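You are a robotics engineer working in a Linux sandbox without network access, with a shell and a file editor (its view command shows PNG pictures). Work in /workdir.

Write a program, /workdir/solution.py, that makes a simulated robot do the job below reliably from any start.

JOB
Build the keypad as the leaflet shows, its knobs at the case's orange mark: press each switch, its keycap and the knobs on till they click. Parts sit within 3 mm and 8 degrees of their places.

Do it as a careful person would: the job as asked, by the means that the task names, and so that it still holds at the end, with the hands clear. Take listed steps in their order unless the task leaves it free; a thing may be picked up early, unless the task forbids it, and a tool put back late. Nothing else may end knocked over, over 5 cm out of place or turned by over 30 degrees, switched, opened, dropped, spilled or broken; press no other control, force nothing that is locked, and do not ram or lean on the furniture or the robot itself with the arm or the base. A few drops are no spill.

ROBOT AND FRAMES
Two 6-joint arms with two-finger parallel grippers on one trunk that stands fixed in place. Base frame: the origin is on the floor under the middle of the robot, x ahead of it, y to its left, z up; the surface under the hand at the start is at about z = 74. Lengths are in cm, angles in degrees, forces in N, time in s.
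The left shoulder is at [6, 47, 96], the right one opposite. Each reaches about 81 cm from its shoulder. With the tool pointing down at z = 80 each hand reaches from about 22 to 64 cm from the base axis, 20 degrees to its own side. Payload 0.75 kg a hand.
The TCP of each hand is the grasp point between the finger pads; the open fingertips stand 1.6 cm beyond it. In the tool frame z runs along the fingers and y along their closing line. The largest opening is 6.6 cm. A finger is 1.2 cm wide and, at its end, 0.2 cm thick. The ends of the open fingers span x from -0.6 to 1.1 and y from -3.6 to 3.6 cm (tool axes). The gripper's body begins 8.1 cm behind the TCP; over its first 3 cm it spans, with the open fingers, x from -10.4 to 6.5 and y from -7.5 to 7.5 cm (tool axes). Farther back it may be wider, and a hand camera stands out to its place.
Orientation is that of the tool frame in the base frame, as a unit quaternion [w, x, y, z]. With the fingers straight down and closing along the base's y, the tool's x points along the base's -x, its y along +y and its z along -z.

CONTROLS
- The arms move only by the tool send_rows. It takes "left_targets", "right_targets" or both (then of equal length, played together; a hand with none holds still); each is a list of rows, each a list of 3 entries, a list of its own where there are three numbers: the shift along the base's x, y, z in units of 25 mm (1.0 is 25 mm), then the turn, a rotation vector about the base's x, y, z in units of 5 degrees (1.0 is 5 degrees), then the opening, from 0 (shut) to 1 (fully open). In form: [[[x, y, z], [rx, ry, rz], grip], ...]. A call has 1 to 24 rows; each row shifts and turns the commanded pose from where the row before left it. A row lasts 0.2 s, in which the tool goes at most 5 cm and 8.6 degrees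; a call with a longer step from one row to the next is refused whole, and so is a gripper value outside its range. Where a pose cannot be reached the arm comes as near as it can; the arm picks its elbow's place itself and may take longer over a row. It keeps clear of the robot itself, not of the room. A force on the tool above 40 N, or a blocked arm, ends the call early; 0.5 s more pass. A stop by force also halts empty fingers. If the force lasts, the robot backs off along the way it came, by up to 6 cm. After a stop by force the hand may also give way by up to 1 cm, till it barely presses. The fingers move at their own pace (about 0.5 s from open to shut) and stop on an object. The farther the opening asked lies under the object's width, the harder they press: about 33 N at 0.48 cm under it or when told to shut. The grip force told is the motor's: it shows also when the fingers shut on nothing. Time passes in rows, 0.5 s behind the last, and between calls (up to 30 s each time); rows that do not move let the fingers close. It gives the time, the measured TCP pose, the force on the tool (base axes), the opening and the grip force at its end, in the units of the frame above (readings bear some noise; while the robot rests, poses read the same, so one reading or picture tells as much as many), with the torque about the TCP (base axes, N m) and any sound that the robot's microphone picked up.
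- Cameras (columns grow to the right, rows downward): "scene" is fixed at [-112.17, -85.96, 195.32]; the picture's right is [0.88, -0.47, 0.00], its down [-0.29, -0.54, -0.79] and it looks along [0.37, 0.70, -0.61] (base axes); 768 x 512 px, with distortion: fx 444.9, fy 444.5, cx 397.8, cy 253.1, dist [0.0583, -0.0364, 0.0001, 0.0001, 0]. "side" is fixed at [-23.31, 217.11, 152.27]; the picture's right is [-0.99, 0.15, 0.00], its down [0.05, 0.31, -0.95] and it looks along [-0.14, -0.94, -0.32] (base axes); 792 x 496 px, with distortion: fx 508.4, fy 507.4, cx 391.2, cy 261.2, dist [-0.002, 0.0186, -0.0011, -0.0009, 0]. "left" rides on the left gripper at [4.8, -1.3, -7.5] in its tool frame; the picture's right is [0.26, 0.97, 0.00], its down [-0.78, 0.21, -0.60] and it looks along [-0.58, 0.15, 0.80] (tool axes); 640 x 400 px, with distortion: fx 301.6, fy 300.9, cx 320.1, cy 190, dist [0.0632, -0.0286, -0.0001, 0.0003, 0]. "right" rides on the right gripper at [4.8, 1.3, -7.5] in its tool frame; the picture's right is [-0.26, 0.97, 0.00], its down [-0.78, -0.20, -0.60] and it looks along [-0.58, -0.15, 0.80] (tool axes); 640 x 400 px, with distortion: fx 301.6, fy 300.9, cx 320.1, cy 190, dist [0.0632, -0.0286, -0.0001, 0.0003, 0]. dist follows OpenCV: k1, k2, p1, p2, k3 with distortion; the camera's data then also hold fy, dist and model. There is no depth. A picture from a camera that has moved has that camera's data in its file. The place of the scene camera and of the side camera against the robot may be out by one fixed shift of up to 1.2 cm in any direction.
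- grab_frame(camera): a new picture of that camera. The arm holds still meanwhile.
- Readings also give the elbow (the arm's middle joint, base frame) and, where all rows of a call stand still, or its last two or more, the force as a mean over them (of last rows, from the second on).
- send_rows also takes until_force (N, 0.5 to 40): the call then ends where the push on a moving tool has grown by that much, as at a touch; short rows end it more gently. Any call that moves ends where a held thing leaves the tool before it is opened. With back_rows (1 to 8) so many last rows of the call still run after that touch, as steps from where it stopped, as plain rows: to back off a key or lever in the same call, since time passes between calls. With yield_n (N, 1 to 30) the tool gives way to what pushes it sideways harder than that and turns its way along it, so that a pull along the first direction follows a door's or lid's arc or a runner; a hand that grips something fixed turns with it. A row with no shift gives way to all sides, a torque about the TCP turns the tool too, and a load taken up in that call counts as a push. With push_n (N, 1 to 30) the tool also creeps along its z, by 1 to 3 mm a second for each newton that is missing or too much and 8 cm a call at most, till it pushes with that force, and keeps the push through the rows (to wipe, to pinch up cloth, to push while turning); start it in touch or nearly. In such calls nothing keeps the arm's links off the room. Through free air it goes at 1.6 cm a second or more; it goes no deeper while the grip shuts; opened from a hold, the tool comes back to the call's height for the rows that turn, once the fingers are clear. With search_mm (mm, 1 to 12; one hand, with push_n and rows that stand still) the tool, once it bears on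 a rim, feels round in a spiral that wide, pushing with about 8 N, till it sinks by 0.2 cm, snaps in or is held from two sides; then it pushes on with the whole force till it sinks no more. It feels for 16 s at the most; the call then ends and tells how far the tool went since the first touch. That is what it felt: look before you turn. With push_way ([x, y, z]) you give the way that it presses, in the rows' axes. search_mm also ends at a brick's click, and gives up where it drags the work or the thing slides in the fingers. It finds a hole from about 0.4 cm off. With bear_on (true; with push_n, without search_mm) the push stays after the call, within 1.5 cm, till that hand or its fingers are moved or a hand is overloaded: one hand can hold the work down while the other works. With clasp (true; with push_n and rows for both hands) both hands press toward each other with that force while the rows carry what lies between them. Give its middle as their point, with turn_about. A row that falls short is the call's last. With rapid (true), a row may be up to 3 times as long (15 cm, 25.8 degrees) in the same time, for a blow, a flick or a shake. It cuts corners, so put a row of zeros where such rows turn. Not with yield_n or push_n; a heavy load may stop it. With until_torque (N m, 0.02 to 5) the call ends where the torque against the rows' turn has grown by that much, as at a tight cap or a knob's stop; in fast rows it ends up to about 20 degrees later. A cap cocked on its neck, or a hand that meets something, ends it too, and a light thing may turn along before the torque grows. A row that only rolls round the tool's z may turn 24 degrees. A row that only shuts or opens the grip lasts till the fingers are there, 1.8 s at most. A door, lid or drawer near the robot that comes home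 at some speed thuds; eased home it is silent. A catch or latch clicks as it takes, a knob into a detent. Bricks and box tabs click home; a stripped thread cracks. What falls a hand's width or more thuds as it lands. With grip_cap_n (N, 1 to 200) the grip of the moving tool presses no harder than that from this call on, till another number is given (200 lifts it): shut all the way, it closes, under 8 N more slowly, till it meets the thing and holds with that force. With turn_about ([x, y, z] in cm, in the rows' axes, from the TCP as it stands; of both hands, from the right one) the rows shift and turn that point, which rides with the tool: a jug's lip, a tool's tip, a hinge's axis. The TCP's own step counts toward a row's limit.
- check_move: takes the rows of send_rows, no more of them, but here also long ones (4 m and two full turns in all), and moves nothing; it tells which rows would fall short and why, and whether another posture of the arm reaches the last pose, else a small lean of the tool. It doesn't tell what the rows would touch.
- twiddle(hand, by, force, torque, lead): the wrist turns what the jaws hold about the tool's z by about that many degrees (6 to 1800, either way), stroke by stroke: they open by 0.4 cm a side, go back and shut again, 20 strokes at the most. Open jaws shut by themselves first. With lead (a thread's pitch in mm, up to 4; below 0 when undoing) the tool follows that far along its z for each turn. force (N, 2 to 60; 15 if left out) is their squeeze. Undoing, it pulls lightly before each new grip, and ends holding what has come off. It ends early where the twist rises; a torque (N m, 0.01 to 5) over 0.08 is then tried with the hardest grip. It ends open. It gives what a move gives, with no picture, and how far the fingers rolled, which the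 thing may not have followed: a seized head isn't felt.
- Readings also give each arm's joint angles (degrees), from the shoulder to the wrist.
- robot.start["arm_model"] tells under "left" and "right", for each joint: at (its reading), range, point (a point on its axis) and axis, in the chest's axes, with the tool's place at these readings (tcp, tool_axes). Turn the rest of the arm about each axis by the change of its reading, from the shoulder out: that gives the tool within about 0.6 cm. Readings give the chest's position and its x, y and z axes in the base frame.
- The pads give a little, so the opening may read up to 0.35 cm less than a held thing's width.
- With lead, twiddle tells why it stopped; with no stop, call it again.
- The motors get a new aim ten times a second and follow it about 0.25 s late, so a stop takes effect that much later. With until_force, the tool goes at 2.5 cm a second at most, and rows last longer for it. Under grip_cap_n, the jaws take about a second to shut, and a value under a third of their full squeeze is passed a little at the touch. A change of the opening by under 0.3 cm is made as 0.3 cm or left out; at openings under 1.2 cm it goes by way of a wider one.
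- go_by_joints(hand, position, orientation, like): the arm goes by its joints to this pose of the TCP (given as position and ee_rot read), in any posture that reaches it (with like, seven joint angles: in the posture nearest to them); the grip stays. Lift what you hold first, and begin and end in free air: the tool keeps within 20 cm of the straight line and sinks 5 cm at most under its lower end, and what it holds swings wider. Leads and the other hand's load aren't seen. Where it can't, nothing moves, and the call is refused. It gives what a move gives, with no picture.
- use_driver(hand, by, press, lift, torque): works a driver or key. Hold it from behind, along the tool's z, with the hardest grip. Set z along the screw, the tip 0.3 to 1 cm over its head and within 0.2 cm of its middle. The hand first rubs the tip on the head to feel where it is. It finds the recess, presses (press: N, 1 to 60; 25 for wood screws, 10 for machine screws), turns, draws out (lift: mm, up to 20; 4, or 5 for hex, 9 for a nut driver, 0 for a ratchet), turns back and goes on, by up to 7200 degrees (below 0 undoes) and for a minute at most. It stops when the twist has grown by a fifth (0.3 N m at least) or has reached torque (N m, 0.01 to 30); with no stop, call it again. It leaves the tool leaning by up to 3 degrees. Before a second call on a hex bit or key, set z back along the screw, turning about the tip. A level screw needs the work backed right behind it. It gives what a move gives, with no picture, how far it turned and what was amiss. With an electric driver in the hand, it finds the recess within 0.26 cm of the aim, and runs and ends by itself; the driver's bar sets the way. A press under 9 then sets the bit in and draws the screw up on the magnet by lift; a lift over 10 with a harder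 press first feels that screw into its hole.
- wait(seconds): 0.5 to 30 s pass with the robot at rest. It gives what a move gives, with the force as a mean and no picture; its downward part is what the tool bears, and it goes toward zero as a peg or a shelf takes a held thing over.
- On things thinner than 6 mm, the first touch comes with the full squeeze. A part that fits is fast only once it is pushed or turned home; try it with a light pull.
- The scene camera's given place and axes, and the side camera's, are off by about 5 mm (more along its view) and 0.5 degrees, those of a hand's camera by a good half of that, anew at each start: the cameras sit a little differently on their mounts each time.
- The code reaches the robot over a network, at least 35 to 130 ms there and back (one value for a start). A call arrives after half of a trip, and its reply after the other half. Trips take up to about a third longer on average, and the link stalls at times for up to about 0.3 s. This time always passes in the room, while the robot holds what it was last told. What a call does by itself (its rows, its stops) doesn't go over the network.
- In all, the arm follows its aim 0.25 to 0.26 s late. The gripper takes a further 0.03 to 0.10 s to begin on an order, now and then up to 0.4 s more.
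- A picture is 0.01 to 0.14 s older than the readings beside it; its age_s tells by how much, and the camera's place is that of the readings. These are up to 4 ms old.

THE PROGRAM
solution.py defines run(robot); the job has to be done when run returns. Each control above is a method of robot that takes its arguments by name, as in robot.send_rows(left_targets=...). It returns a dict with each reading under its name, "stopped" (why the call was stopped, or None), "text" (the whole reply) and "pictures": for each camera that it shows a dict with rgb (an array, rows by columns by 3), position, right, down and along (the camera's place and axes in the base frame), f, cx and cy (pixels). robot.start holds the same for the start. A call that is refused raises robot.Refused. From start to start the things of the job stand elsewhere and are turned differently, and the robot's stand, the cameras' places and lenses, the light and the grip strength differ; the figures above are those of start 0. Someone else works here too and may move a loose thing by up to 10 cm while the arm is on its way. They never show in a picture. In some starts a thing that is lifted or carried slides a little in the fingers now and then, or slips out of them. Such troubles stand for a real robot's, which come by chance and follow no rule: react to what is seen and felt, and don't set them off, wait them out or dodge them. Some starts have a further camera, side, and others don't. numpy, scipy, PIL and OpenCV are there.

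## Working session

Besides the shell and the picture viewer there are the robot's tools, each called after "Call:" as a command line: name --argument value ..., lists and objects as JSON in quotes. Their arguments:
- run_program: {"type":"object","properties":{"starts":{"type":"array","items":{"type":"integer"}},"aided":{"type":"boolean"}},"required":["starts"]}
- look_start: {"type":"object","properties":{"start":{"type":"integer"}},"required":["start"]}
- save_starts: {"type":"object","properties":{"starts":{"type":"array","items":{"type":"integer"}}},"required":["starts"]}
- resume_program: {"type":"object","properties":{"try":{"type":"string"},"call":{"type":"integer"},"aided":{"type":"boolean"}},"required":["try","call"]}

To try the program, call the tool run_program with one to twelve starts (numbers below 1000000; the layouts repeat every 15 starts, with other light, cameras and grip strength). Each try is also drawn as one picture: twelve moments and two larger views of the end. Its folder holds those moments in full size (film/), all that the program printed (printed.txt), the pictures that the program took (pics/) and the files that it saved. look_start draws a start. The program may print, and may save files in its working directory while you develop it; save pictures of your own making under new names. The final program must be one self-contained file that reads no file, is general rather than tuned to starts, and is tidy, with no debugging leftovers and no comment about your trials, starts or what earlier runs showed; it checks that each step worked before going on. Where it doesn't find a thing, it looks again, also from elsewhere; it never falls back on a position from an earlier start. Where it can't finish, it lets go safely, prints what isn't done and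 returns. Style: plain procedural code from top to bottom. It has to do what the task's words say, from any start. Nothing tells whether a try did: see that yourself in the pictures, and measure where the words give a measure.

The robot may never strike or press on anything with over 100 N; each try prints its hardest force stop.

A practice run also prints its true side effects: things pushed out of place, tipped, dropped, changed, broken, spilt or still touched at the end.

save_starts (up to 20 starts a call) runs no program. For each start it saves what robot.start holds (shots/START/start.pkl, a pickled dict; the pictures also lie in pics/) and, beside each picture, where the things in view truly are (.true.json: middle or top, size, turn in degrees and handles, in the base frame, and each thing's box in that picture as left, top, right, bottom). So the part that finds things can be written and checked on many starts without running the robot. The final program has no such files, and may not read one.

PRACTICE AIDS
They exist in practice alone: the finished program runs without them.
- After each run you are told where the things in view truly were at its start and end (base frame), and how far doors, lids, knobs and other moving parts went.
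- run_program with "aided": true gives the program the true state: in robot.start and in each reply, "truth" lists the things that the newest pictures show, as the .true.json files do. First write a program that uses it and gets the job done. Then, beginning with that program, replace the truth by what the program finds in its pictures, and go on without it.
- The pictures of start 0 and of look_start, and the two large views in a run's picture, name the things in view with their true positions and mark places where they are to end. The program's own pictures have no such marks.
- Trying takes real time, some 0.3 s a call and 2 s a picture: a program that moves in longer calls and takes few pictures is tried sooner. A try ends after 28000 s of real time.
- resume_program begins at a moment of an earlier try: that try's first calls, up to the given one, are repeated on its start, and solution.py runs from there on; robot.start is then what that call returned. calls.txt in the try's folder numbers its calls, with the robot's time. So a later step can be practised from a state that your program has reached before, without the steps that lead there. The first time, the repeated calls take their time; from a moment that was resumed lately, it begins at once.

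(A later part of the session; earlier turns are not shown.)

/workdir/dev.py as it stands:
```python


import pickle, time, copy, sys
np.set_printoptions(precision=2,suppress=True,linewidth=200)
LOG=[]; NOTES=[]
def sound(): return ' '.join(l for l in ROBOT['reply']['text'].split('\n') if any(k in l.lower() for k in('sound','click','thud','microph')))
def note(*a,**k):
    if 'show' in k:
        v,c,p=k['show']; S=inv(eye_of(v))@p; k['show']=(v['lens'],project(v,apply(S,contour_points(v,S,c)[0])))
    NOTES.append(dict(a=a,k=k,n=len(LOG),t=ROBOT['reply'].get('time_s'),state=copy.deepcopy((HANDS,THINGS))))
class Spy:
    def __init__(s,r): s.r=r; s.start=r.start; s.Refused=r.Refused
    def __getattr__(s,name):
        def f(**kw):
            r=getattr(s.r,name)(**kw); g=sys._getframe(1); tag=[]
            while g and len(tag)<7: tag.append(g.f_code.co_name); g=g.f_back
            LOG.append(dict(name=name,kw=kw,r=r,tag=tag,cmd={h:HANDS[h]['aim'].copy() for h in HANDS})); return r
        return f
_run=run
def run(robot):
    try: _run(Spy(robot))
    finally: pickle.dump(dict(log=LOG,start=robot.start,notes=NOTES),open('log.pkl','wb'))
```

View /workdir/v/a.png

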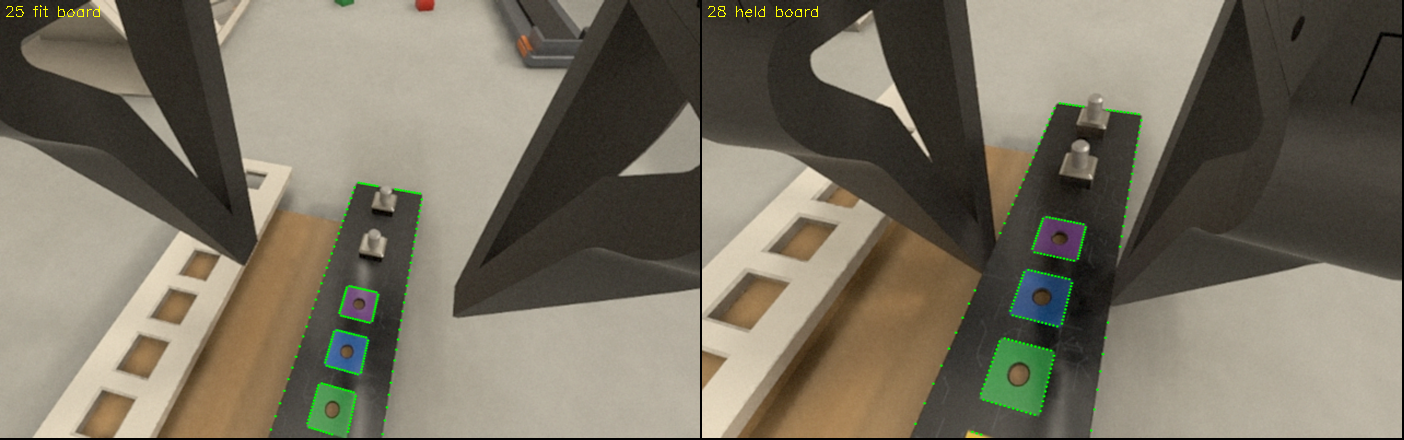

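```bash
cd /workdir; ls; cat mk; wc -l p?.py dev.py; cat p1.py
```

```text
all.py
an1.py
an2.py
an3.py
an4.py
an5.py
an6.py
an7.py
b0.py
ba1.pkl
ba1.py
ba2.py
ba3.py
ba4.py
cal1.py
cal2.py
cams5.pkl
cams8.pkl
common.py
dev.py
dv.py
ed.py
ef.py
exp.py
jl.py
kin.py
lay.py
lg.py
mk
mkr.py
mont.py
nt.py
off.py
old
p1.py
p2.py
p3.py
p4.py
p5.py
p6.py
pics
runs
sh.py
shots
solution.py
start0
t1.py
t10.py
t11.py
t12.py
t13.py
t14.py
t2.py
t3.py
t4.py
t5.py
t6.py
t7.py
t8.py
t9.py
v
cat p[0-9].py dev.py > solution.py
  287 p1.py
  230 p2.py
  119 p3.py
  172 p4.py
   97 p5.py
  135 p6.py
   22 dev.py
 1062 total
"""Builds the five-key pad: board, plate, switches, keycaps and knobs, in the leaflet's order.

Lengths are in cm. Poses are 4 x 4 matrices in the base frame. The pose of a hand is that of the
middle of its fingertips, with the axes of the tool frame.
"""
import itertools

import cv2
import numpy as np
from numpy import degrees, radians
from numpy.linalg import inv, norm
from scipy.optimize import least_squares
from scipy.spatial.transform import Rotation

# ---------------------------------------------------------------- the robot

SIDE = {"left": -1, "right": 1}
UPPER_ARM, FOREARM, WRIST_TO_TCP, ELBOW_KINK = 30.59, 30.0, 19.97, 11.22
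TCP_TO_TIP = np.array([0.5, 0.0, 1.58])
WIDEST = 6.6
TABLE, TRAVEL_HEIGHT = 74.0, 86.0
# How far each joint's aim lies beyond its reading (degrees) while the hand sinks or rises slowly.
SINKING_LEAD = np.array([0, -0.35, -0.3, 0, -0.35, 0])
RISING_LEAD = np.array([0, -2.3, -0.3, 0, 0.1, 0])
SLIDING_LEAD = np.array([0, -2.7, 0, 0, 0, 0])
STIFFNESS = np.array([120, 135, 370, 60, 60, 60])    # N m per radian

ROBOT = {}    # the robot and its latest readings
THINGS = {}   # for each thing: its kind, its colour, its pose and whether it is built in
HANDS = {}    # for each hand: its commanded pose, its opening and its calibration


class Trouble(Exception):
    """A step did not work."""


# ---------------------------------------------------------------- geometry

def frame(position=(0, 0, 0), turn=(0, 0, 0)):
    pose = np.eye(4)
    pose[:3, :3] = cv2.Rodrigues(np.array(turn, float))[0]
    pose[:3, 3] = position
    return pose


def level(position, yaw):
    return frame(position, [0, 0, radians(yaw)])


def raised(pose, height):
    return frame([0, 0, height]) @ pose


def pointing_down(position, yaw, lean=0.0):
    """A hand's pose: its camera looks toward yaw, and its fingers lean that way."""
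    return level(position, yaw) @ frame(turn=[0, np.pi - radians(lean), 0])


def apply(pose, points):
    return np.asarray(points, float) @ pose[:3, :3].T + pose[:3, 3]


def turn_of(pose):
    return Rotation.from_matrix(pose[:3, :3]).as_rotvec()


def yaw_of(pose):
    return degrees(np.arctan2(pose[1, 0], pose[0, 0]))


def tilt_of(pose):
    return degrees(np.arccos(np.clip(pose[2, 2], -1, 1)))


def between(start, end, share):
    pose = frame(turn=share * turn_of(end @ inv(start))) @ start
    pose[:3, 3] = start[:3, 3] + share * (end[:3, 3] - start[:3, 3])
    return pose


def eased(count):
    """The shares of a way that starts and ends softly."""
    speeds = np.minimum(np.minimum(np.arange(count), np.arange(count)[::-1]) + 0.7, 3)
    return np.cumsum(speeds) / speeds.sum()


# ---------------------------------------------------------------- kinematics
# Joints: waist, shoulder (from upright), elbow (from straight), forearm roll, wrist bend, hand roll.

def shoulder(hand):
    return np.array([6.0, -47.0 * SIDE[hand], 96.0])


def bearing(hand, point):
    x, y = (point - shoulder(hand))[:2]
    return degrees(np.arctan2(y, x))


def chain(hand, joints):
    """The hand's pose at these joint angles, and its Jacobian."""
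    pose, points, axes = frame(shoulder(hand)), [], []
    for angle, axis, length in zip(joints, (2, 1, 1, 2, 1, 2), (0, UPPER_ARM, FOREARM, 0, 0, WRIST_TO_TCP)):
        points.append(pose[:3, 3])
        axes.append(pose[:3, axis])
        pose = pose @ frame(turn=np.eye(3)[axis] * angle)
        pose[:3, 3] += length * pose[:3, 2]
    pose = pose @ frame(TCP_TO_TIP)
    return pose, np.hstack([np.cross(axes, pose[:3, 3] - points), axes]).T


def forward(hand, joints):
    return chain(hand, joints)[0]


def wrist_of(pose):
    return pose[..., :3, 3] - pose[..., :3, :3] @ (TCP_TO_TIP + [0, 0, WRIST_TO_TCP])


def inverse(hand, pose):
    """The joint angles for one pose or an array of them. Out of reach the elbow comes out straight."""
    x, y, z = np.moveaxis(wrist_of(pose) - shoulder(hand), -1, 0)
    square = x * x + y * y + z * z
    elbow = np.arccos(np.clip((square - UPPER_ARM ** 2 - FOREARM ** 2) / (2 * UPPER_ARM * FOREARM), -1, 1))
    waist = np.arctan2(y, x)
    upper = np.arctan2(np.hypot(x, y), z) - np.arctan2(FOREARM * np.sin(elbow), UPPER_ARM + FOREARM * np.cos(elbow))
    pitch = upper + elbow
    along = np.stack([np.cos(waist) * np.sin(pitch), np.sin(waist) * np.sin(pitch), np.cos(pitch)], -1)
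    across = np.stack([-np.sin(waist), np.cos(waist), 0 * waist], -1)
    rest = np.stack([np.cross(across, along), across, along], -2) @ pose[..., :3, :3]
    return np.stack([waist, upper, elbow, np.arctan2(rest[..., 1, 2], rest[..., 0, 2]),
                     np.arccos(np.clip(rest[..., 2, 2], -1, 1)), np.arctan2(rest[..., 2, 1], -rest[..., 2, 0])], -1)


def true_pose(hand, joints):
    """Where the hand truly is when its joints read so."""
    state = HANDS[hand]
    return frame(state["base"]) @ forward(hand, joints + state["offsets"]) @ frame(state["shift"])


def joints_for(hand, pose):
    """What the joints read when the hand truly is at this pose."""
    state = HANDS[hand]
    return inverse(hand, frame(-state["base"]) @ pose @ frame(-state["shift"])) - state["offsets"]


def leeway(hand, pose):
    """How many degrees the arm keeps from its nearest limit at these poses; below zero it can't go there."""
    joints = degrees(joints_for(hand, pose))
    _, upper, elbow, forearm, bend, roll = np.moveaxis(joints, -1, 0)
    elbow = elbow + min(0.0, degrees(HANDS[hand]["offsets"][2]))
    nearest = np.min([pose[..., 0, :] @ [x, y, -11, 1] for x, y in ((-11.5, 0), (6, 0), (0, 7.5), (0, -7.5))], 0)
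    return np.min([79 - upper, (elbow - 22) / 2, (135 - elbow) / 2, (110 - abs(forearm)) / 2, (bend - 18) / 1.5,
                   (118 - bend) * 2, (171 - abs(roll)) * 2, (nearest - 20) * 3], 0)


# ---------------------------------------------------------------- moving

def reading(hand, name):
    return ROBOT["reply"][f"{hand}_{name}"]


def read_pose(hand):
    w, x, y, z = reading(hand, "ee_rot")
    return frame(reading(hand, "position"), Rotation.from_quat([x, y, z, w]).as_rotvec()) @ frame(TCP_TO_TIP)


def read_joints(hand):
    """The joint angles, sharpened by the reading of the tool's pose."""
    told, side = reading(hand, "joint angles"), SIDE[hand]
    joints = radians([side * told[0], told[1] + ELBOW_KINK, told[3] - ELBOW_KINK,
                      side * told[4], told[5], side * told[6]])
    pose, jacobian = chain(hand, joints)
    read = read_pose(hand)
    miss = np.r_[read[:3, 3] - pose[:3, 3], turn_of(read @ inv(pose))]
    weighted = jacobian.T / np.repeat([0.007, radians(0.06)], 3) ** 2
    return joints + np.linalg.solve(weighted @ jacobian + np.eye(6) / radians(0.035) ** 2, weighted @ miss)


def hand_pose(hand):
    return true_pose(hand, read_joints(hand))


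def play(hand, aims, **options):
    """Sends one row for each commanded pose."""
    state, to_tcp = HANDS[hand], frame(-TCP_TO_TIP)
    for first in range(0, len(aims), 24):
        rows = []
        for aim in aims[first:first + 24]:
            shift = (aim @ to_tcp - state["aim"] @ to_tcp)[:3, 3]
            turn = degrees(turn_of(aim @ inv(state["aim"])))
            rows.append([(shift / 2.5).tolist(), (turn / 5).tolist(), state["opening"] / WIDEST])
            state["aim"] = aim
        ROBOT["reply"] = ROBOT["robot"].send_rows(**{hand + "_targets": rows}, **options)
        if ROBOT["reply"]["stopped"]:
            state["aim"] = read_pose(hand)
            raise Trouble(f"the {hand} hand was stopped")


def aim_for(hand, pose):
    """The commanded pose that brings a sinking hand to this true pose."""
    if leeway(hand, pose) < -2:
        raise Trouble(f"the {hand} hand can't reach that far")
    return forward(hand, joints_for(hand, pose) + radians(SINKING_LEAD))


def take_command(hand):
    """Commands the pose where the hand is, so that the commanded pose is known exactly."""
    aim = raised(read_pose(hand), 1)
    x, y, z, w = Rotation.from_matrix(aim[:3, :3]).as_quat()
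    ROBOT["reply"] = ROBOT["robot"].go_by_joints(hand=hand, position=apply(aim, -TCP_TO_TIP).tolist(),
                                                 orientation=[w, x, y, z], like=list(reading(hand, "joint angles")))
    HANDS[hand]["aim"] = aim


def glide(hand, pose, speed=4.0):
    """Moves along a straight line."""
    start, end = HANDS[hand]["aim"], aim_for(hand, pose)
    length = max(norm(end[:3, 3] - start[:3, 3]), 15 * norm(turn_of(end @ inv(start))))
    play(hand, [between(start, end, share) for share in eased(int(3 + 5 * length / speed))])


def joint_path(hand, joints, count):
    start = inverse(hand, HANDS[hand]["aim"])
    return [forward(hand, start + share * (joints - start)) for share in eased(count)]


def travel(hand, pose):
    """A long way through free air; neither the hand nor its load dips below the way's lower end."""
    state, end = HANDS[hand], inverse(hand, aim_for(hand, pose))
    outline = np.concatenate([np.zeros((1, 3))] + state["load"])
    for count in itertools.count(4, 2):
        aims = [state["aim"]] + joint_path(hand, end, count)
        lows = [apply(aim, outline)[:, 2].min() for aim in aims]
        aims = [raised(aim, max(0, min(lows[0], lows[-1]) - low)) for aim, low in zip(aims, lows)]
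        if all(norm((b - a)[:3, 3]) < 3.5 and norm(turn_of(b @ inv(a))) < radians(8.4) for a, b in zip(aims, aims[1:])):
            return play(hand, aims[1:])


def rise(hand, height=TRAVEL_HEIGHT):
    """Goes straight up. The shoulder's friction is taken up first, or the hand would swing instead."""
    joints = read_joints(hand)
    way = height - hand_pose(hand)[2, 3] - 2
    if way > 0:
        aims = joint_path(hand, joints + radians(RISING_LEAD), 3)
        play(hand, aims + [raised(aims[-1], way * share ** 1.5) for share in eased(int(4 + way))])


def steer(hand, miss, lead, gentle):
    """One step of a slow descent: shifts the hand by what it misses, and gives the shoulder's present lead.
    The stiff elbow jumps when it is asked for little, so a gentle step leaves it where it is."""
    start, joints = HANDS[hand]["aim"], read_joints(hand)
    wanted = degrees(inverse(hand, frame(miss) @ forward(hand, joints)) - joints)
    aimed = joints + radians([wanted[0] + np.clip(3 * wanted[0], -0.13, 0.13), max(wanted[1], 0) + lead,
                              wanted[2] + SINKING_LEAD[2], 0, 0, 0])
    if gentle and abs(wanted[2]) < 0.45:
        aimed[1] += radians(0.5 * wanted[2])
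        aimed[2] = inverse(hand, start)[2] - radians(0.6 * wanted[2])
    shift = wrist_of(forward(hand, aimed)) - wrist_of(start)
    shares = np.sin(np.pi / 2 * np.minimum(np.outer(np.arange(1, 7) / 6, [2, 2, 1]), 1))
    play(hand, [frame(shift * share) @ start for share in shares])
    upper = read_joints(hand)[1]
    if upper - joints[1] < radians(0.1):
        return lead
    return np.clip((lead + degrees(inverse(hand, HANDS[hand]["aim"])[1] - upper)) / 2, -1.2, 0.2)


def descend(hand, point, goal, gaps=(2.0, 1.2, 0.65, 0.35, 0.15, 0.0)):
    """Brings a point that rides with the hand down to a goal, in shrinking steps."""
    lead = SINKING_LEAD[1]
    for gap in gaps:
        miss = goal + [0, 0, gap] - apply(hand_pose(hand), point)
        lead = steer(hand, miss, lead, gap < 0.2)
    note("descend", hand, miss=goal - apply(hand_pose(hand), point), lead=lead)
    return lead


def push(hand, joints, force, count=5):
    """Bears down with about this force (N) on what the hand touches at these joint angles."""
    torques = -force * chain(hand, joints)[1][2] / 100
    play(hand, joint_path(hand, joints + radians(SINKING_LEAD) + torques / STIFFNESS, count))


def set_fingers(hand, opening, **options):
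    HANDS[hand]["opening"] = float(np.clip(opening, 0, WIDEST))
    play(hand, [HANDS[hand]["aim"]] * 2, **options)
```

```bash
cd /workdir; cat p2.py p3.py
```

```text
# ---------------------------------------------------------------- shapes
# A solid is a convex set of corners. A contour is (tone, solid, others): the solid's silhouette,
# richer in that tone inside than outside, as far as it lies clear of the other solids.

COLOURS = ("red", "yellow", "green", "blue", "purple")
TONES = {"red": (1.2, -0.6, -0.6), "yellow": (0.6, 0.4, -1.0), "green": (-1.3, 1.8, -0.5), "blue": (-1.2, -0.2, 1.4),
         "purple": (0.5, -2.0, 1.5), "brass": (1.0, 0.3, -1.3), "orange": (1.2, -0.2, -1.0),
         "light": (0.5, 0.5, 0.8), "dark": (-0.6, -0.6, -0.6)}


def block(x_range, y_range, z_range):
    return np.array(list(itertools.product(x_range, y_range, z_range)), float)


def box(half_x, half_y, z_range, x=0.0):
    return block((x - half_x, x + half_x), (-half_y, half_y), z_range)


def drum(radius, z_range, x=0.0):
    angles = np.arange(24) * np.pi / 12
    return np.array([[x + radius * np.cos(a), radius * np.sin(a), z] for a in angles for z in z_range])


def union(tone, solids, others=()):
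    return [(tone, solid, [s for s in solids if s is not solid] + list(others)) for solid in solids]


def fingers(opening):
    finger = np.array([[-0.5, 0, 0], [0.5, 0, 0], [0.5, 0.13, 0], [-3.85, 0.95, -9], [-3.85, 5, -9], [1.61, 3.05, -6]])
    return [(finger + [0, opening / 2 - 0.026, 0]) * [1, side, 1] for side in (1, -1)]


# Every thing has its origin under its middle; the keypad's parts have their x toward the knobs.
KEY_X = {colour: -7.4 + 2.2 * i for i, colour in enumerate(COLOURS)}
SHAFT_X = (4.4, 7.4)
REST_TOP, HOLDER_TOP = 75.8, 74.9
PAD_TOP, BOARD_THICK, PLATE_THICK = 1.5, 0.2, 0.5

SLAB = box(9.95, 3.05, (0.1, 1.1))
WALLS = [wall * [end, 1, 1] for end in (1, -1) for wall in (
    block((9.03, 9.53), (-2.53, 2.53), (1.1, 2.2)), block((6.6, 9.53), (2.03, 2.53), (1.1, 2.2)),
    block((6.6, 9.53), (-2.53, -2.03), (1.1, 2.2)))]
POCKET = box(9.03, 2.03, [2.1])
MARK = block((5.94, 8.79), (-3.02, -2.65), [1.15])
SQUARES = [box(0.76, 0.76, [BOARD_THICK], x) for x in KEY_X.values()]
SHAFTS = [drum(0.3, (0.74, 1.66), x) for x in SHAFT_X]
HOLES = [box(0.76, 0.76, [PLATE_THICK], x) for x in KEY_X.values()] + [box(0.7, 0.7, [PLATE_THICK], x) for x in SHAFT_X]
HOUSING = np.r_[box(0.765, 0.765, (0.54, 0.86)), box(0.69, 0.69, [1.2])]
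STEM = box(0.275, 0.275, (1.4, 1.62))
SOLIDS = {"case": [SLAB] + WALLS, "board": [box(9, 2, (0, BOARD_THICK))] + SHAFTS, "plate": [box(9, 2, (0, PLATE_THICK))],
          "switch": [HOUSING, STEM, box(0.69, 0.69, (0, 0.5))], "knob": [drum(0.975, (0.06, 1.54))],
          "cap": [np.r_[box(0.85, 0.85, (0.03, 0.75)), box(0.77, 0.77, [1.1])]], "holder": [box(9.2, 1.4, (0, 0.9))]}
CONTOURS = {
    "case": union("dark", SOLIDS["case"]) + [("dark", box(8.62, 1.5, (1.15, PAD_TOP)), WALLS), 
                                             ("dark", POCKET, [box(6.8, 3, [2.1])]), ("orange", MARK, WALLS)],
    "board": [("dark", SOLIDS["board"][0], SHAFTS)] + [(c, square, SHAFTS) for c, square in zip(COLOURS, SQUARES)],
    "plate": [("light", SOLIDS["plate"][0], [])] + [("dark", hole, []) for hole in HOLES],
    "switch": [(None, HOUSING, [STEM]), ("light", STEM, [])],
    "cap": [(None, SOLIDS["cap"][0], [])], "knob": [("brass", SOLIDS["knob"][0], [])],
    "holder": [("dark", SOLIDS["holder"][0], [])]}


def contours_of(thing):
    return [(tone or thing["colour"], solid, others) for tone, solid, others in CONTOURS[thing["kind"]]]


# ---------------------------------------------------------------- pictures

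def project(view, points):
    """The pixels of points that are given in the camera's frame."""
    lens = view["lens"]
    k1, k2, p1, p2, k3 = lens["dist"]
    x, y = (points[:, :2] / np.maximum(points[:, 2:], 0.5)).T
    square = np.minimum(x * x + y * y, 2.0)
    gain = 1 + square * (k1 + square * (k2 + square * k3))
    return np.c_[lens["f"] * (x * gain + 2 * p1 * x * y + p2 * (square + 2 * x * x)) + lens["cx"],
                 lens["fy"] * (y * gain + p1 * (square + 2 * y * y) + 2 * p2 * x * y) + lens["cy"]]


def rays(view, pixels):
    lens = view["lens"]
    matrix = np.array([[lens["f"], 0, lens["cx"]], [0, lens["fy"], lens["cy"]], [0, 0, 1]])
    flat = cv2.undistortPoints(np.array(pixels, float).reshape(-1, 1, 2), matrix, np.array(lens["dist"], float))[:, 0]
    return np.c_[flat, np.ones(len(flat))]


def eye_of(view):
    return true_pose(view["hand"], view["joints"]) @ HANDS[view["hand"]]["camera"]


def hull_of(pixels):
    return cv2.convexHull(pixels.astype(np.float32), returnPoints=False)[:, 0]


def blank_out(view, pose, solids):
    """Marks what these solids hide in a view. Their pose is given in the camera's frame."""
    for solid in solids:
        pixels = project(view, apply(pose, solid))
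        hull = np.round(pixels[hull_of(pixels)]).astype(np.int32)
        cv2.fillConvexPoly(view["clear"], hull, 0)
        cv2.polylines(view["clear"], [hull], True, 0, 6)


def view_from(hand, picture):
    """A picture with the table as its white, with the fingers marked, and with where it was taken."""
    rgb = picture["rgb"]
    view = {"hand": hand, "joints": read_joints(hand), "lens": picture, "clear": np.zeros(rgb.shape[:2], np.uint8)}
    view["clear"][3:-3, 3:-3] = 1
    blank_out(view, inv(HANDS[hand]["camera"]), fingers(reading(hand, "gripper_width")))
    seen = rgb[view["clear"] > 0][::7]
    white = np.median(seen[seen.min(1) >= 0.6 * np.percentile(seen.min(1), 85)], 0)
    view["image"] = (rgb / np.maximum(white, 1)).astype(np.float32)
    return view


def look(hand):
    ROBOT["reply"] = ROBOT["robot"].wait(seconds=0.5)
    return view_from(hand, ROBOT["robot"].grab_frame(camera=hand)["pictures"][hand])


def sample(image, pixels, how=cv2.INTER_LINEAR):
    return cv2.remap(image, pixels.astype(np.float32), None, how)


def is_clear(view, pixels):
    return sample(view["clear"], pixels[None], cv2.INTER_NEAREST)[0] > 0


# ---------------------------------------------------------------- fitting shapes to pictures

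def sides_of(view, pose, solid):
    """The sides of a solid's silhouette: their ends, their first pixels and their outward normals."""
    pixels = project(view, apply(pose, solid))
    first = hull_of(pixels)
    last = np.roll(first, -1)
    normals = (pixels[last] - pixels[first]) @ [[0, -1], [1, 0]]
    return solid[first], solid[last], pixels[first], normals / (norm(normals, axis=1, keepdims=True) + 1e-9)


def contour_points(view, pose, contours):
    """Visible points along the contours, each with its normal in the picture and its tone."""
    found = []
    for tone, solid, others in contours:
        starts, ends, _, normals = sides_of(view, pose, solid)
        lengths = norm(ends - starts, axis=1)
        counts = np.round(lengths / (0.09 + 0.02 * lengths)).astype(int)
        side = np.repeat(np.arange(len(counts)), counts)
        shares = np.concatenate([(np.arange(count) + 1) / (count + 1) for count in counts])
        points = starts[side] + shares[:, None] * (ends - starts)[side]
        pixels = project(view, apply(pose, points))
        visible = is_clear(view, pixels) & (apply(pose, points)[:, 2] > 3)
        for other in others:
            _, _, corners, outward = sides_of(view, pose, other)
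            visible &= (pixels @ outward.T - (corners * outward).sum(1)).max(1) > 2
        found.append(np.c_[points, normals[side], np.tile(TONES[tone], (len(side), 1))][visible])
    return np.split(np.concatenate(found), [3, 5], axis=1)


def edge_profiles(views, contours, pose, offsets):
    """For each contour point: how sharply its tone falls at these offsets (pixels) along its normal,
    and how far the point moves along it with each of the pose's six freedoms."""
    falls, slopes = [np.zeros((0, len(offsets)))], [np.zeros((0, 6))]
    for view in views:
        seen = inv(eye_of(view)) @ pose
        points, normals, tones = contour_points(view, seen, contours)
        if not len(points):
            continue
        pixels = project(view, apply(seen, points))
        moved = [project(view, apply(seen @ frame(step[:3], step[3:]), points)) for step in 1e-4 * np.eye(6)]
        slopes.append(((moved - pixels) * normals).sum(2).T / 1e-4)
        wider = np.arange(offsets[0] - 1, offsets[-1] + 1.1, 0.5)
        line = pixels[:, None] + wider[:, None] * normals[:, None]
        rgb = sum(sample(view["image"], line + (normals[:, None, ::-1] * [-k, k])) for k in (-1, 0, 1)) / 3
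        tone = np.einsum("nkc,nc->nk", rgb, tones)
        falls.append(tone[:, :-4] - tone[:, 4:])
    return np.concatenate(falls), np.concatenate(slopes)


def search(views, contours, pose, spans):
    """The best pose on a grid round this one, and its score. Spans: three shifts (cm), three turns (degrees)."""
    spans = np.r_[spans[:3], radians(spans[3:])]
    offsets = np.arange(-30, 30.1, 0.5)
    falls, slopes = edge_profiles(views, contours, pose, offsets)
    if len(falls) < 8:
        return pose, 0.0
    counts = np.minimum(np.ceil(spans * np.percentile(abs(slopes), 90, axis=0) / 1.2), 12).astype(int)
    grid = np.stack(np.meshgrid(*[np.linspace(-s, s, 2 * n + 1) for s, n in zip(spans, counts)]), -1).reshape(-1, 6)
    merit, score = np.tanh(np.maximum(falls - 0.03, 0) / 0.25), np.zeros(len(grid))
    for row, slope in zip(merit, slopes):
        score += row.take(np.round(2 * (grid @ slope - offsets[0])).astype(int), mode="clip")
    best = grid[score.argmax()]
    return pose @ frame(best[:3], best[3:]), score.max() / len(merit)


def refine(views, contours, pose, expected, doubt):
    """Draws a pose onto the nearest edges, held toward the expected one as far as the doubt (cm, degrees) is small.
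    Gives the pose and, for each visible contour point, whether it lies on an edge."""
    firmness = np.diag(np.r_[doubt[:3], radians(doubt[3:])] ** -2.0)
    offsets = np.arange(-4, 4.1, 0.5)
    for reach in (2.5, 1.5, 1.2):
        falls, slopes = edge_profiles(views, contours, pose, offsets)
        before, here, after = falls[:, :-2], falls[:, 1:-1], falls[:, 2:]
        peaks = here * (here >= before) * (here > after) * (here > 0.05)
        places = offsets[1:-1] + 0.25 * (before - after) / np.minimum(before - 2 * here + after, -1e-6)
        chosen = np.arange(len(peaks)), (peaks * np.exp(-0.5 * (offsets[1:-1] / reach) ** 2)).argmax(1)
        strength, misses = np.tanh(peaks[chosen] / 0.2), np.clip(places[chosen], -4, 4)
        away, step = inv(expected) @ pose, np.zeros(6)
        for _ in range(4):
            weighted = slopes.T * strength / (1 + (2 * (misses - slopes @ step) / reach) ** 2) / 1.5 ** 2
            step = np.linalg.solve(weighted @ slopes + firmness,
                                   weighted @ misses - firmness @ np.r_[away[:3, 3], turn_of(away)])
        pose = pose @ frame(step[:3], step[3:])
    return pose, (strength > 0.3) & (abs(misses - slopes @ step) < 1.5)


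def fit_camera(hand, picture):
    """Finds how the camera sits against the fingers, from their silhouette."""
    told = frame(picture["position"])
    told[:3, :3] = Rotation.from_matrix(np.transpose([picture[k] for k in ("right", "down", "along")])).as_matrix()
    HANDS[hand]["camera"] = inv(read_pose(hand)) @ told
    view = view_from(hand, picture)
    view["clear"][3:-3, 3:-3] = 1
    contours, expected = union("dark", fingers(reading(hand, "gripper_width"))), hand_pose(hand)
    pose, _ = search([view], contours, expected, [0.6, 0.6, 0.6, 0, 0, 0])
    for _ in range(2):
        pose, support = refine([view], contours, pose, expected, [0.3, 0.3, 0.3, 0.5, 0.5, 0.5])
    HANDS[hand]["camera"] = HANDS[hand]["mount"] = inv(pose) @ eye_of(view)
    return support.mean()


# ---------------------------------------------------------------- coloured spots and calibration

HUES = {"red": (2, 9), "yellow": (50, 14.5), "green": (132, 22), "blue": (222, 16), "purple": (272, 20)}
SPOT_HEIGHTS = {"cap": 74.55, "knob": 74.8, "switch": 75.68, "square": 75.98}
BENCH = np.array([[22, -48], [68, 54]])


def on_plane(origins, directions, height):
    return origins + directions * ((height - origins[..., 2]) / directions[..., 2])[..., None]


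def spots_in(view):
    """The coloured blobs of a part's size that a view shows whole."""
    image = cv2.GaussianBlur(view["image"], (0, 0), 1)
    hue, saturation, value = np.moveaxis(cv2.cvtColor(image, cv2.COLOR_RGB2HSV), 2, 0)
    eye, spots = eye_of(view), []
    for colour, (middle, width) in HUES.items():
        mask = (abs((hue - middle + 180) % 360 - 180) < width) & (saturation > 0.27) & (saturation * value > 0.13)
        for outline in cv2.findContours(mask.astype(np.uint8), cv2.RETR_EXTERNAL, cv2.CHAIN_APPROX_NONE)[0]:
            hull = cv2.convexHull(outline)
            moments = cv2.moments(hull)
            if moments["m00"] < 60 or not is_clear(view, outline[:, 0]).all():
                continue
            pixel = np.array([moments["m10"], moments["m01"]]) / moments["m00"]
            ray = rays(view, pixel)[0]
            ray /= norm(ray)
            way = eye[:3, :3] @ ray
            distance = (eye[2, 3] - TABLE - 1.2) / max(-way[2], 0.01)
            size = np.sqrt(moments["m00"] * ray[2] ** 3) * distance / view["lens"]["f"]
            if way[2] > -0.5 or not 1.15 < size < 2.8 or cv2.contourArea(outline) < 0.8 * moments["m00"]:
                continue
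            rim, around = (sample(image, pixel + k * (outline - pixel))[:, 0] for k in (0.75, 1.3))
            spots.append({"view": view, "ray": ray, "colour": colour, "distance": distance, "size": size,
                          "hue": np.percentile(cv2.cvtColor(rim[None], cv2.COLOR_RGB2HSV)[..., 0], 30),
                          "around": np.percentile(around.mean(1), 40), "pixel": pixel})
    return spots


def sight_lines(spots):
    eyes = {id(spot["view"]): spot["view"] for spot in spots}
    eyes = {key: eye_of(view) for key, view in eyes.items()}
    eyes = np.array([eyes[id(spot["view"])] for spot in spots])
    return eyes[:, :3, 3], np.einsum("nij,nj->ni", eyes[:, :3, :3], [spot["ray"] for spot in spots])


def kind_of(spots):
    """Switches stand on their dark holder; brass is redder than the yellow cap."""
    hue, around = np.median([[spot["hue"], spot["around"]] for spot in spots], 0)
    return "switch" if around < 0.52 else "knob" if spots[0]["colour"] == "yellow" and hue < 43 else "cap"


def board_among(landmarks):
    """The landmarks that lie in a row as the board's squares do, and the board's pose."""
    best, best_pose = [], None
    for first, last in itertools.permutations(landmarks, 2):
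        way = last["position"] - first["position"]
        apart = KEY_X[last["colour"]] - KEY_X[first["colour"]]
        if apart > 0 and abs(norm(way[:2]) - apart) < 0.5:
            pose = level([*first["position"][:2], REST_TOP], degrees(np.arctan2(way[1], way[0])))
            pose = pose @ frame([-KEY_X[first["colour"]], 0, 0])
            row = [mark for mark in landmarks
                   if norm(apply(inv(pose), mark["position"])[:2] - [KEY_X[mark["colour"]], 0]) < 0.5]
            if len(row) > max(len(best), 2):
                best, best_pose = row, pose
    return best, best_pose


def landmarks_from(spots, radius):
    """Groups the spots that different views show of the same thing on the bench."""
    if not spots:
        return []
    origins, ways = sight_lines(spots)
    places = on_plane(origins, ways, np.array([SPOT_HEIGHTS[kind_of([spot])] for spot in spots]))[:, :2]
    colours, distances = (np.array([spot[key] for spot in spots]) for key in ("colour", "distance"))
    apart = norm(places[:, None] - places, axis=2) + 99 * (colours[:, None] != colours)
    free, landmarks = np.all((places > BENCH[0]) & (places < BENCH[1]), 1), []
    while free.any():
        seed = (free * (np.maximum(radius - apart, 0) @ free)).argmax()
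        near = [i for i in np.argsort(-apart[seed]) if free[i] and apart[seed, i] < radius]
        members = list({id(spots[i]["view"]): i for i in near}.values())
        free[members] = False
        group = [spots[i] for i in members]
        kind = kind_of(group)
        hits = on_plane(origins[members], ways[members], SPOT_HEIGHTS[kind])
        position = np.average(hits, 0, (ways[members, 2] / distances[members]) ** 2)
        landmarks.append({"kind": kind, "colour": str(colours[seed]), "position": position, "spots": group})
    for mark in board_among(landmarks)[0]:
        mark["kind"], mark["position"][2] = "square", SPOT_HEIGHTS["square"]
    return landmarks


def calibrate(spots):
    """Finds the joints' reading errors and the cameras' lean that make all views agree on the landmarks."""
    doubt = np.tile(np.r_[radians([0.5, 0.5, 0.5, 2, 2, 1.5, 0.2, 0.2, 0.2]), 0.2, 0.1, 0.1, 0.7, 0.7, 0.3], 2)

    def adopt(values):
        for state, own in zip(HANDS.values(), np.split(values * doubt, 2)):
            state.update(offsets=own[:6], camera=frame(turn=own[6:9]) @ state["mount"], shift=own[9:12], base=own[12:])

    def misses(values, used, owners, heights):
        adopt(values[:30])
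        origins, ways = sight_lines(used)
        toward = np.c_[values[30:].reshape(-1, 2), heights][owners] - origins
        angles = (toward / norm(toward, axis=1, keepdims=True) - ways) / 0.004
        return np.r_[(angles / (1 + (angles ** 2).sum(1, keepdims=True)) ** 0.3).ravel(), values[:30]]

    values = np.zeros(30)
    for radius in (3.0, 1.5, 0.8):
        landmarks = [mark for mark in landmarks_from(spots, radius) if len(mark["spots"]) > 1]
        if len(landmarks) < 3:
            raise Trouble("too few parts are in sight")
        used = [spot for mark in landmarks for spot in mark["spots"]]
        owners = [i for i, mark in enumerate(landmarks) for _ in mark["spots"]]
        positions = np.array([mark["position"] for mark in landmarks])
        values = least_squares(misses, np.r_[values[:30], positions[:, :2].ravel()], ftol=1e-3, max_nfev=25,
                               args=(used, owners, positions[:, 2])).x
        adopt(values[:30])
```

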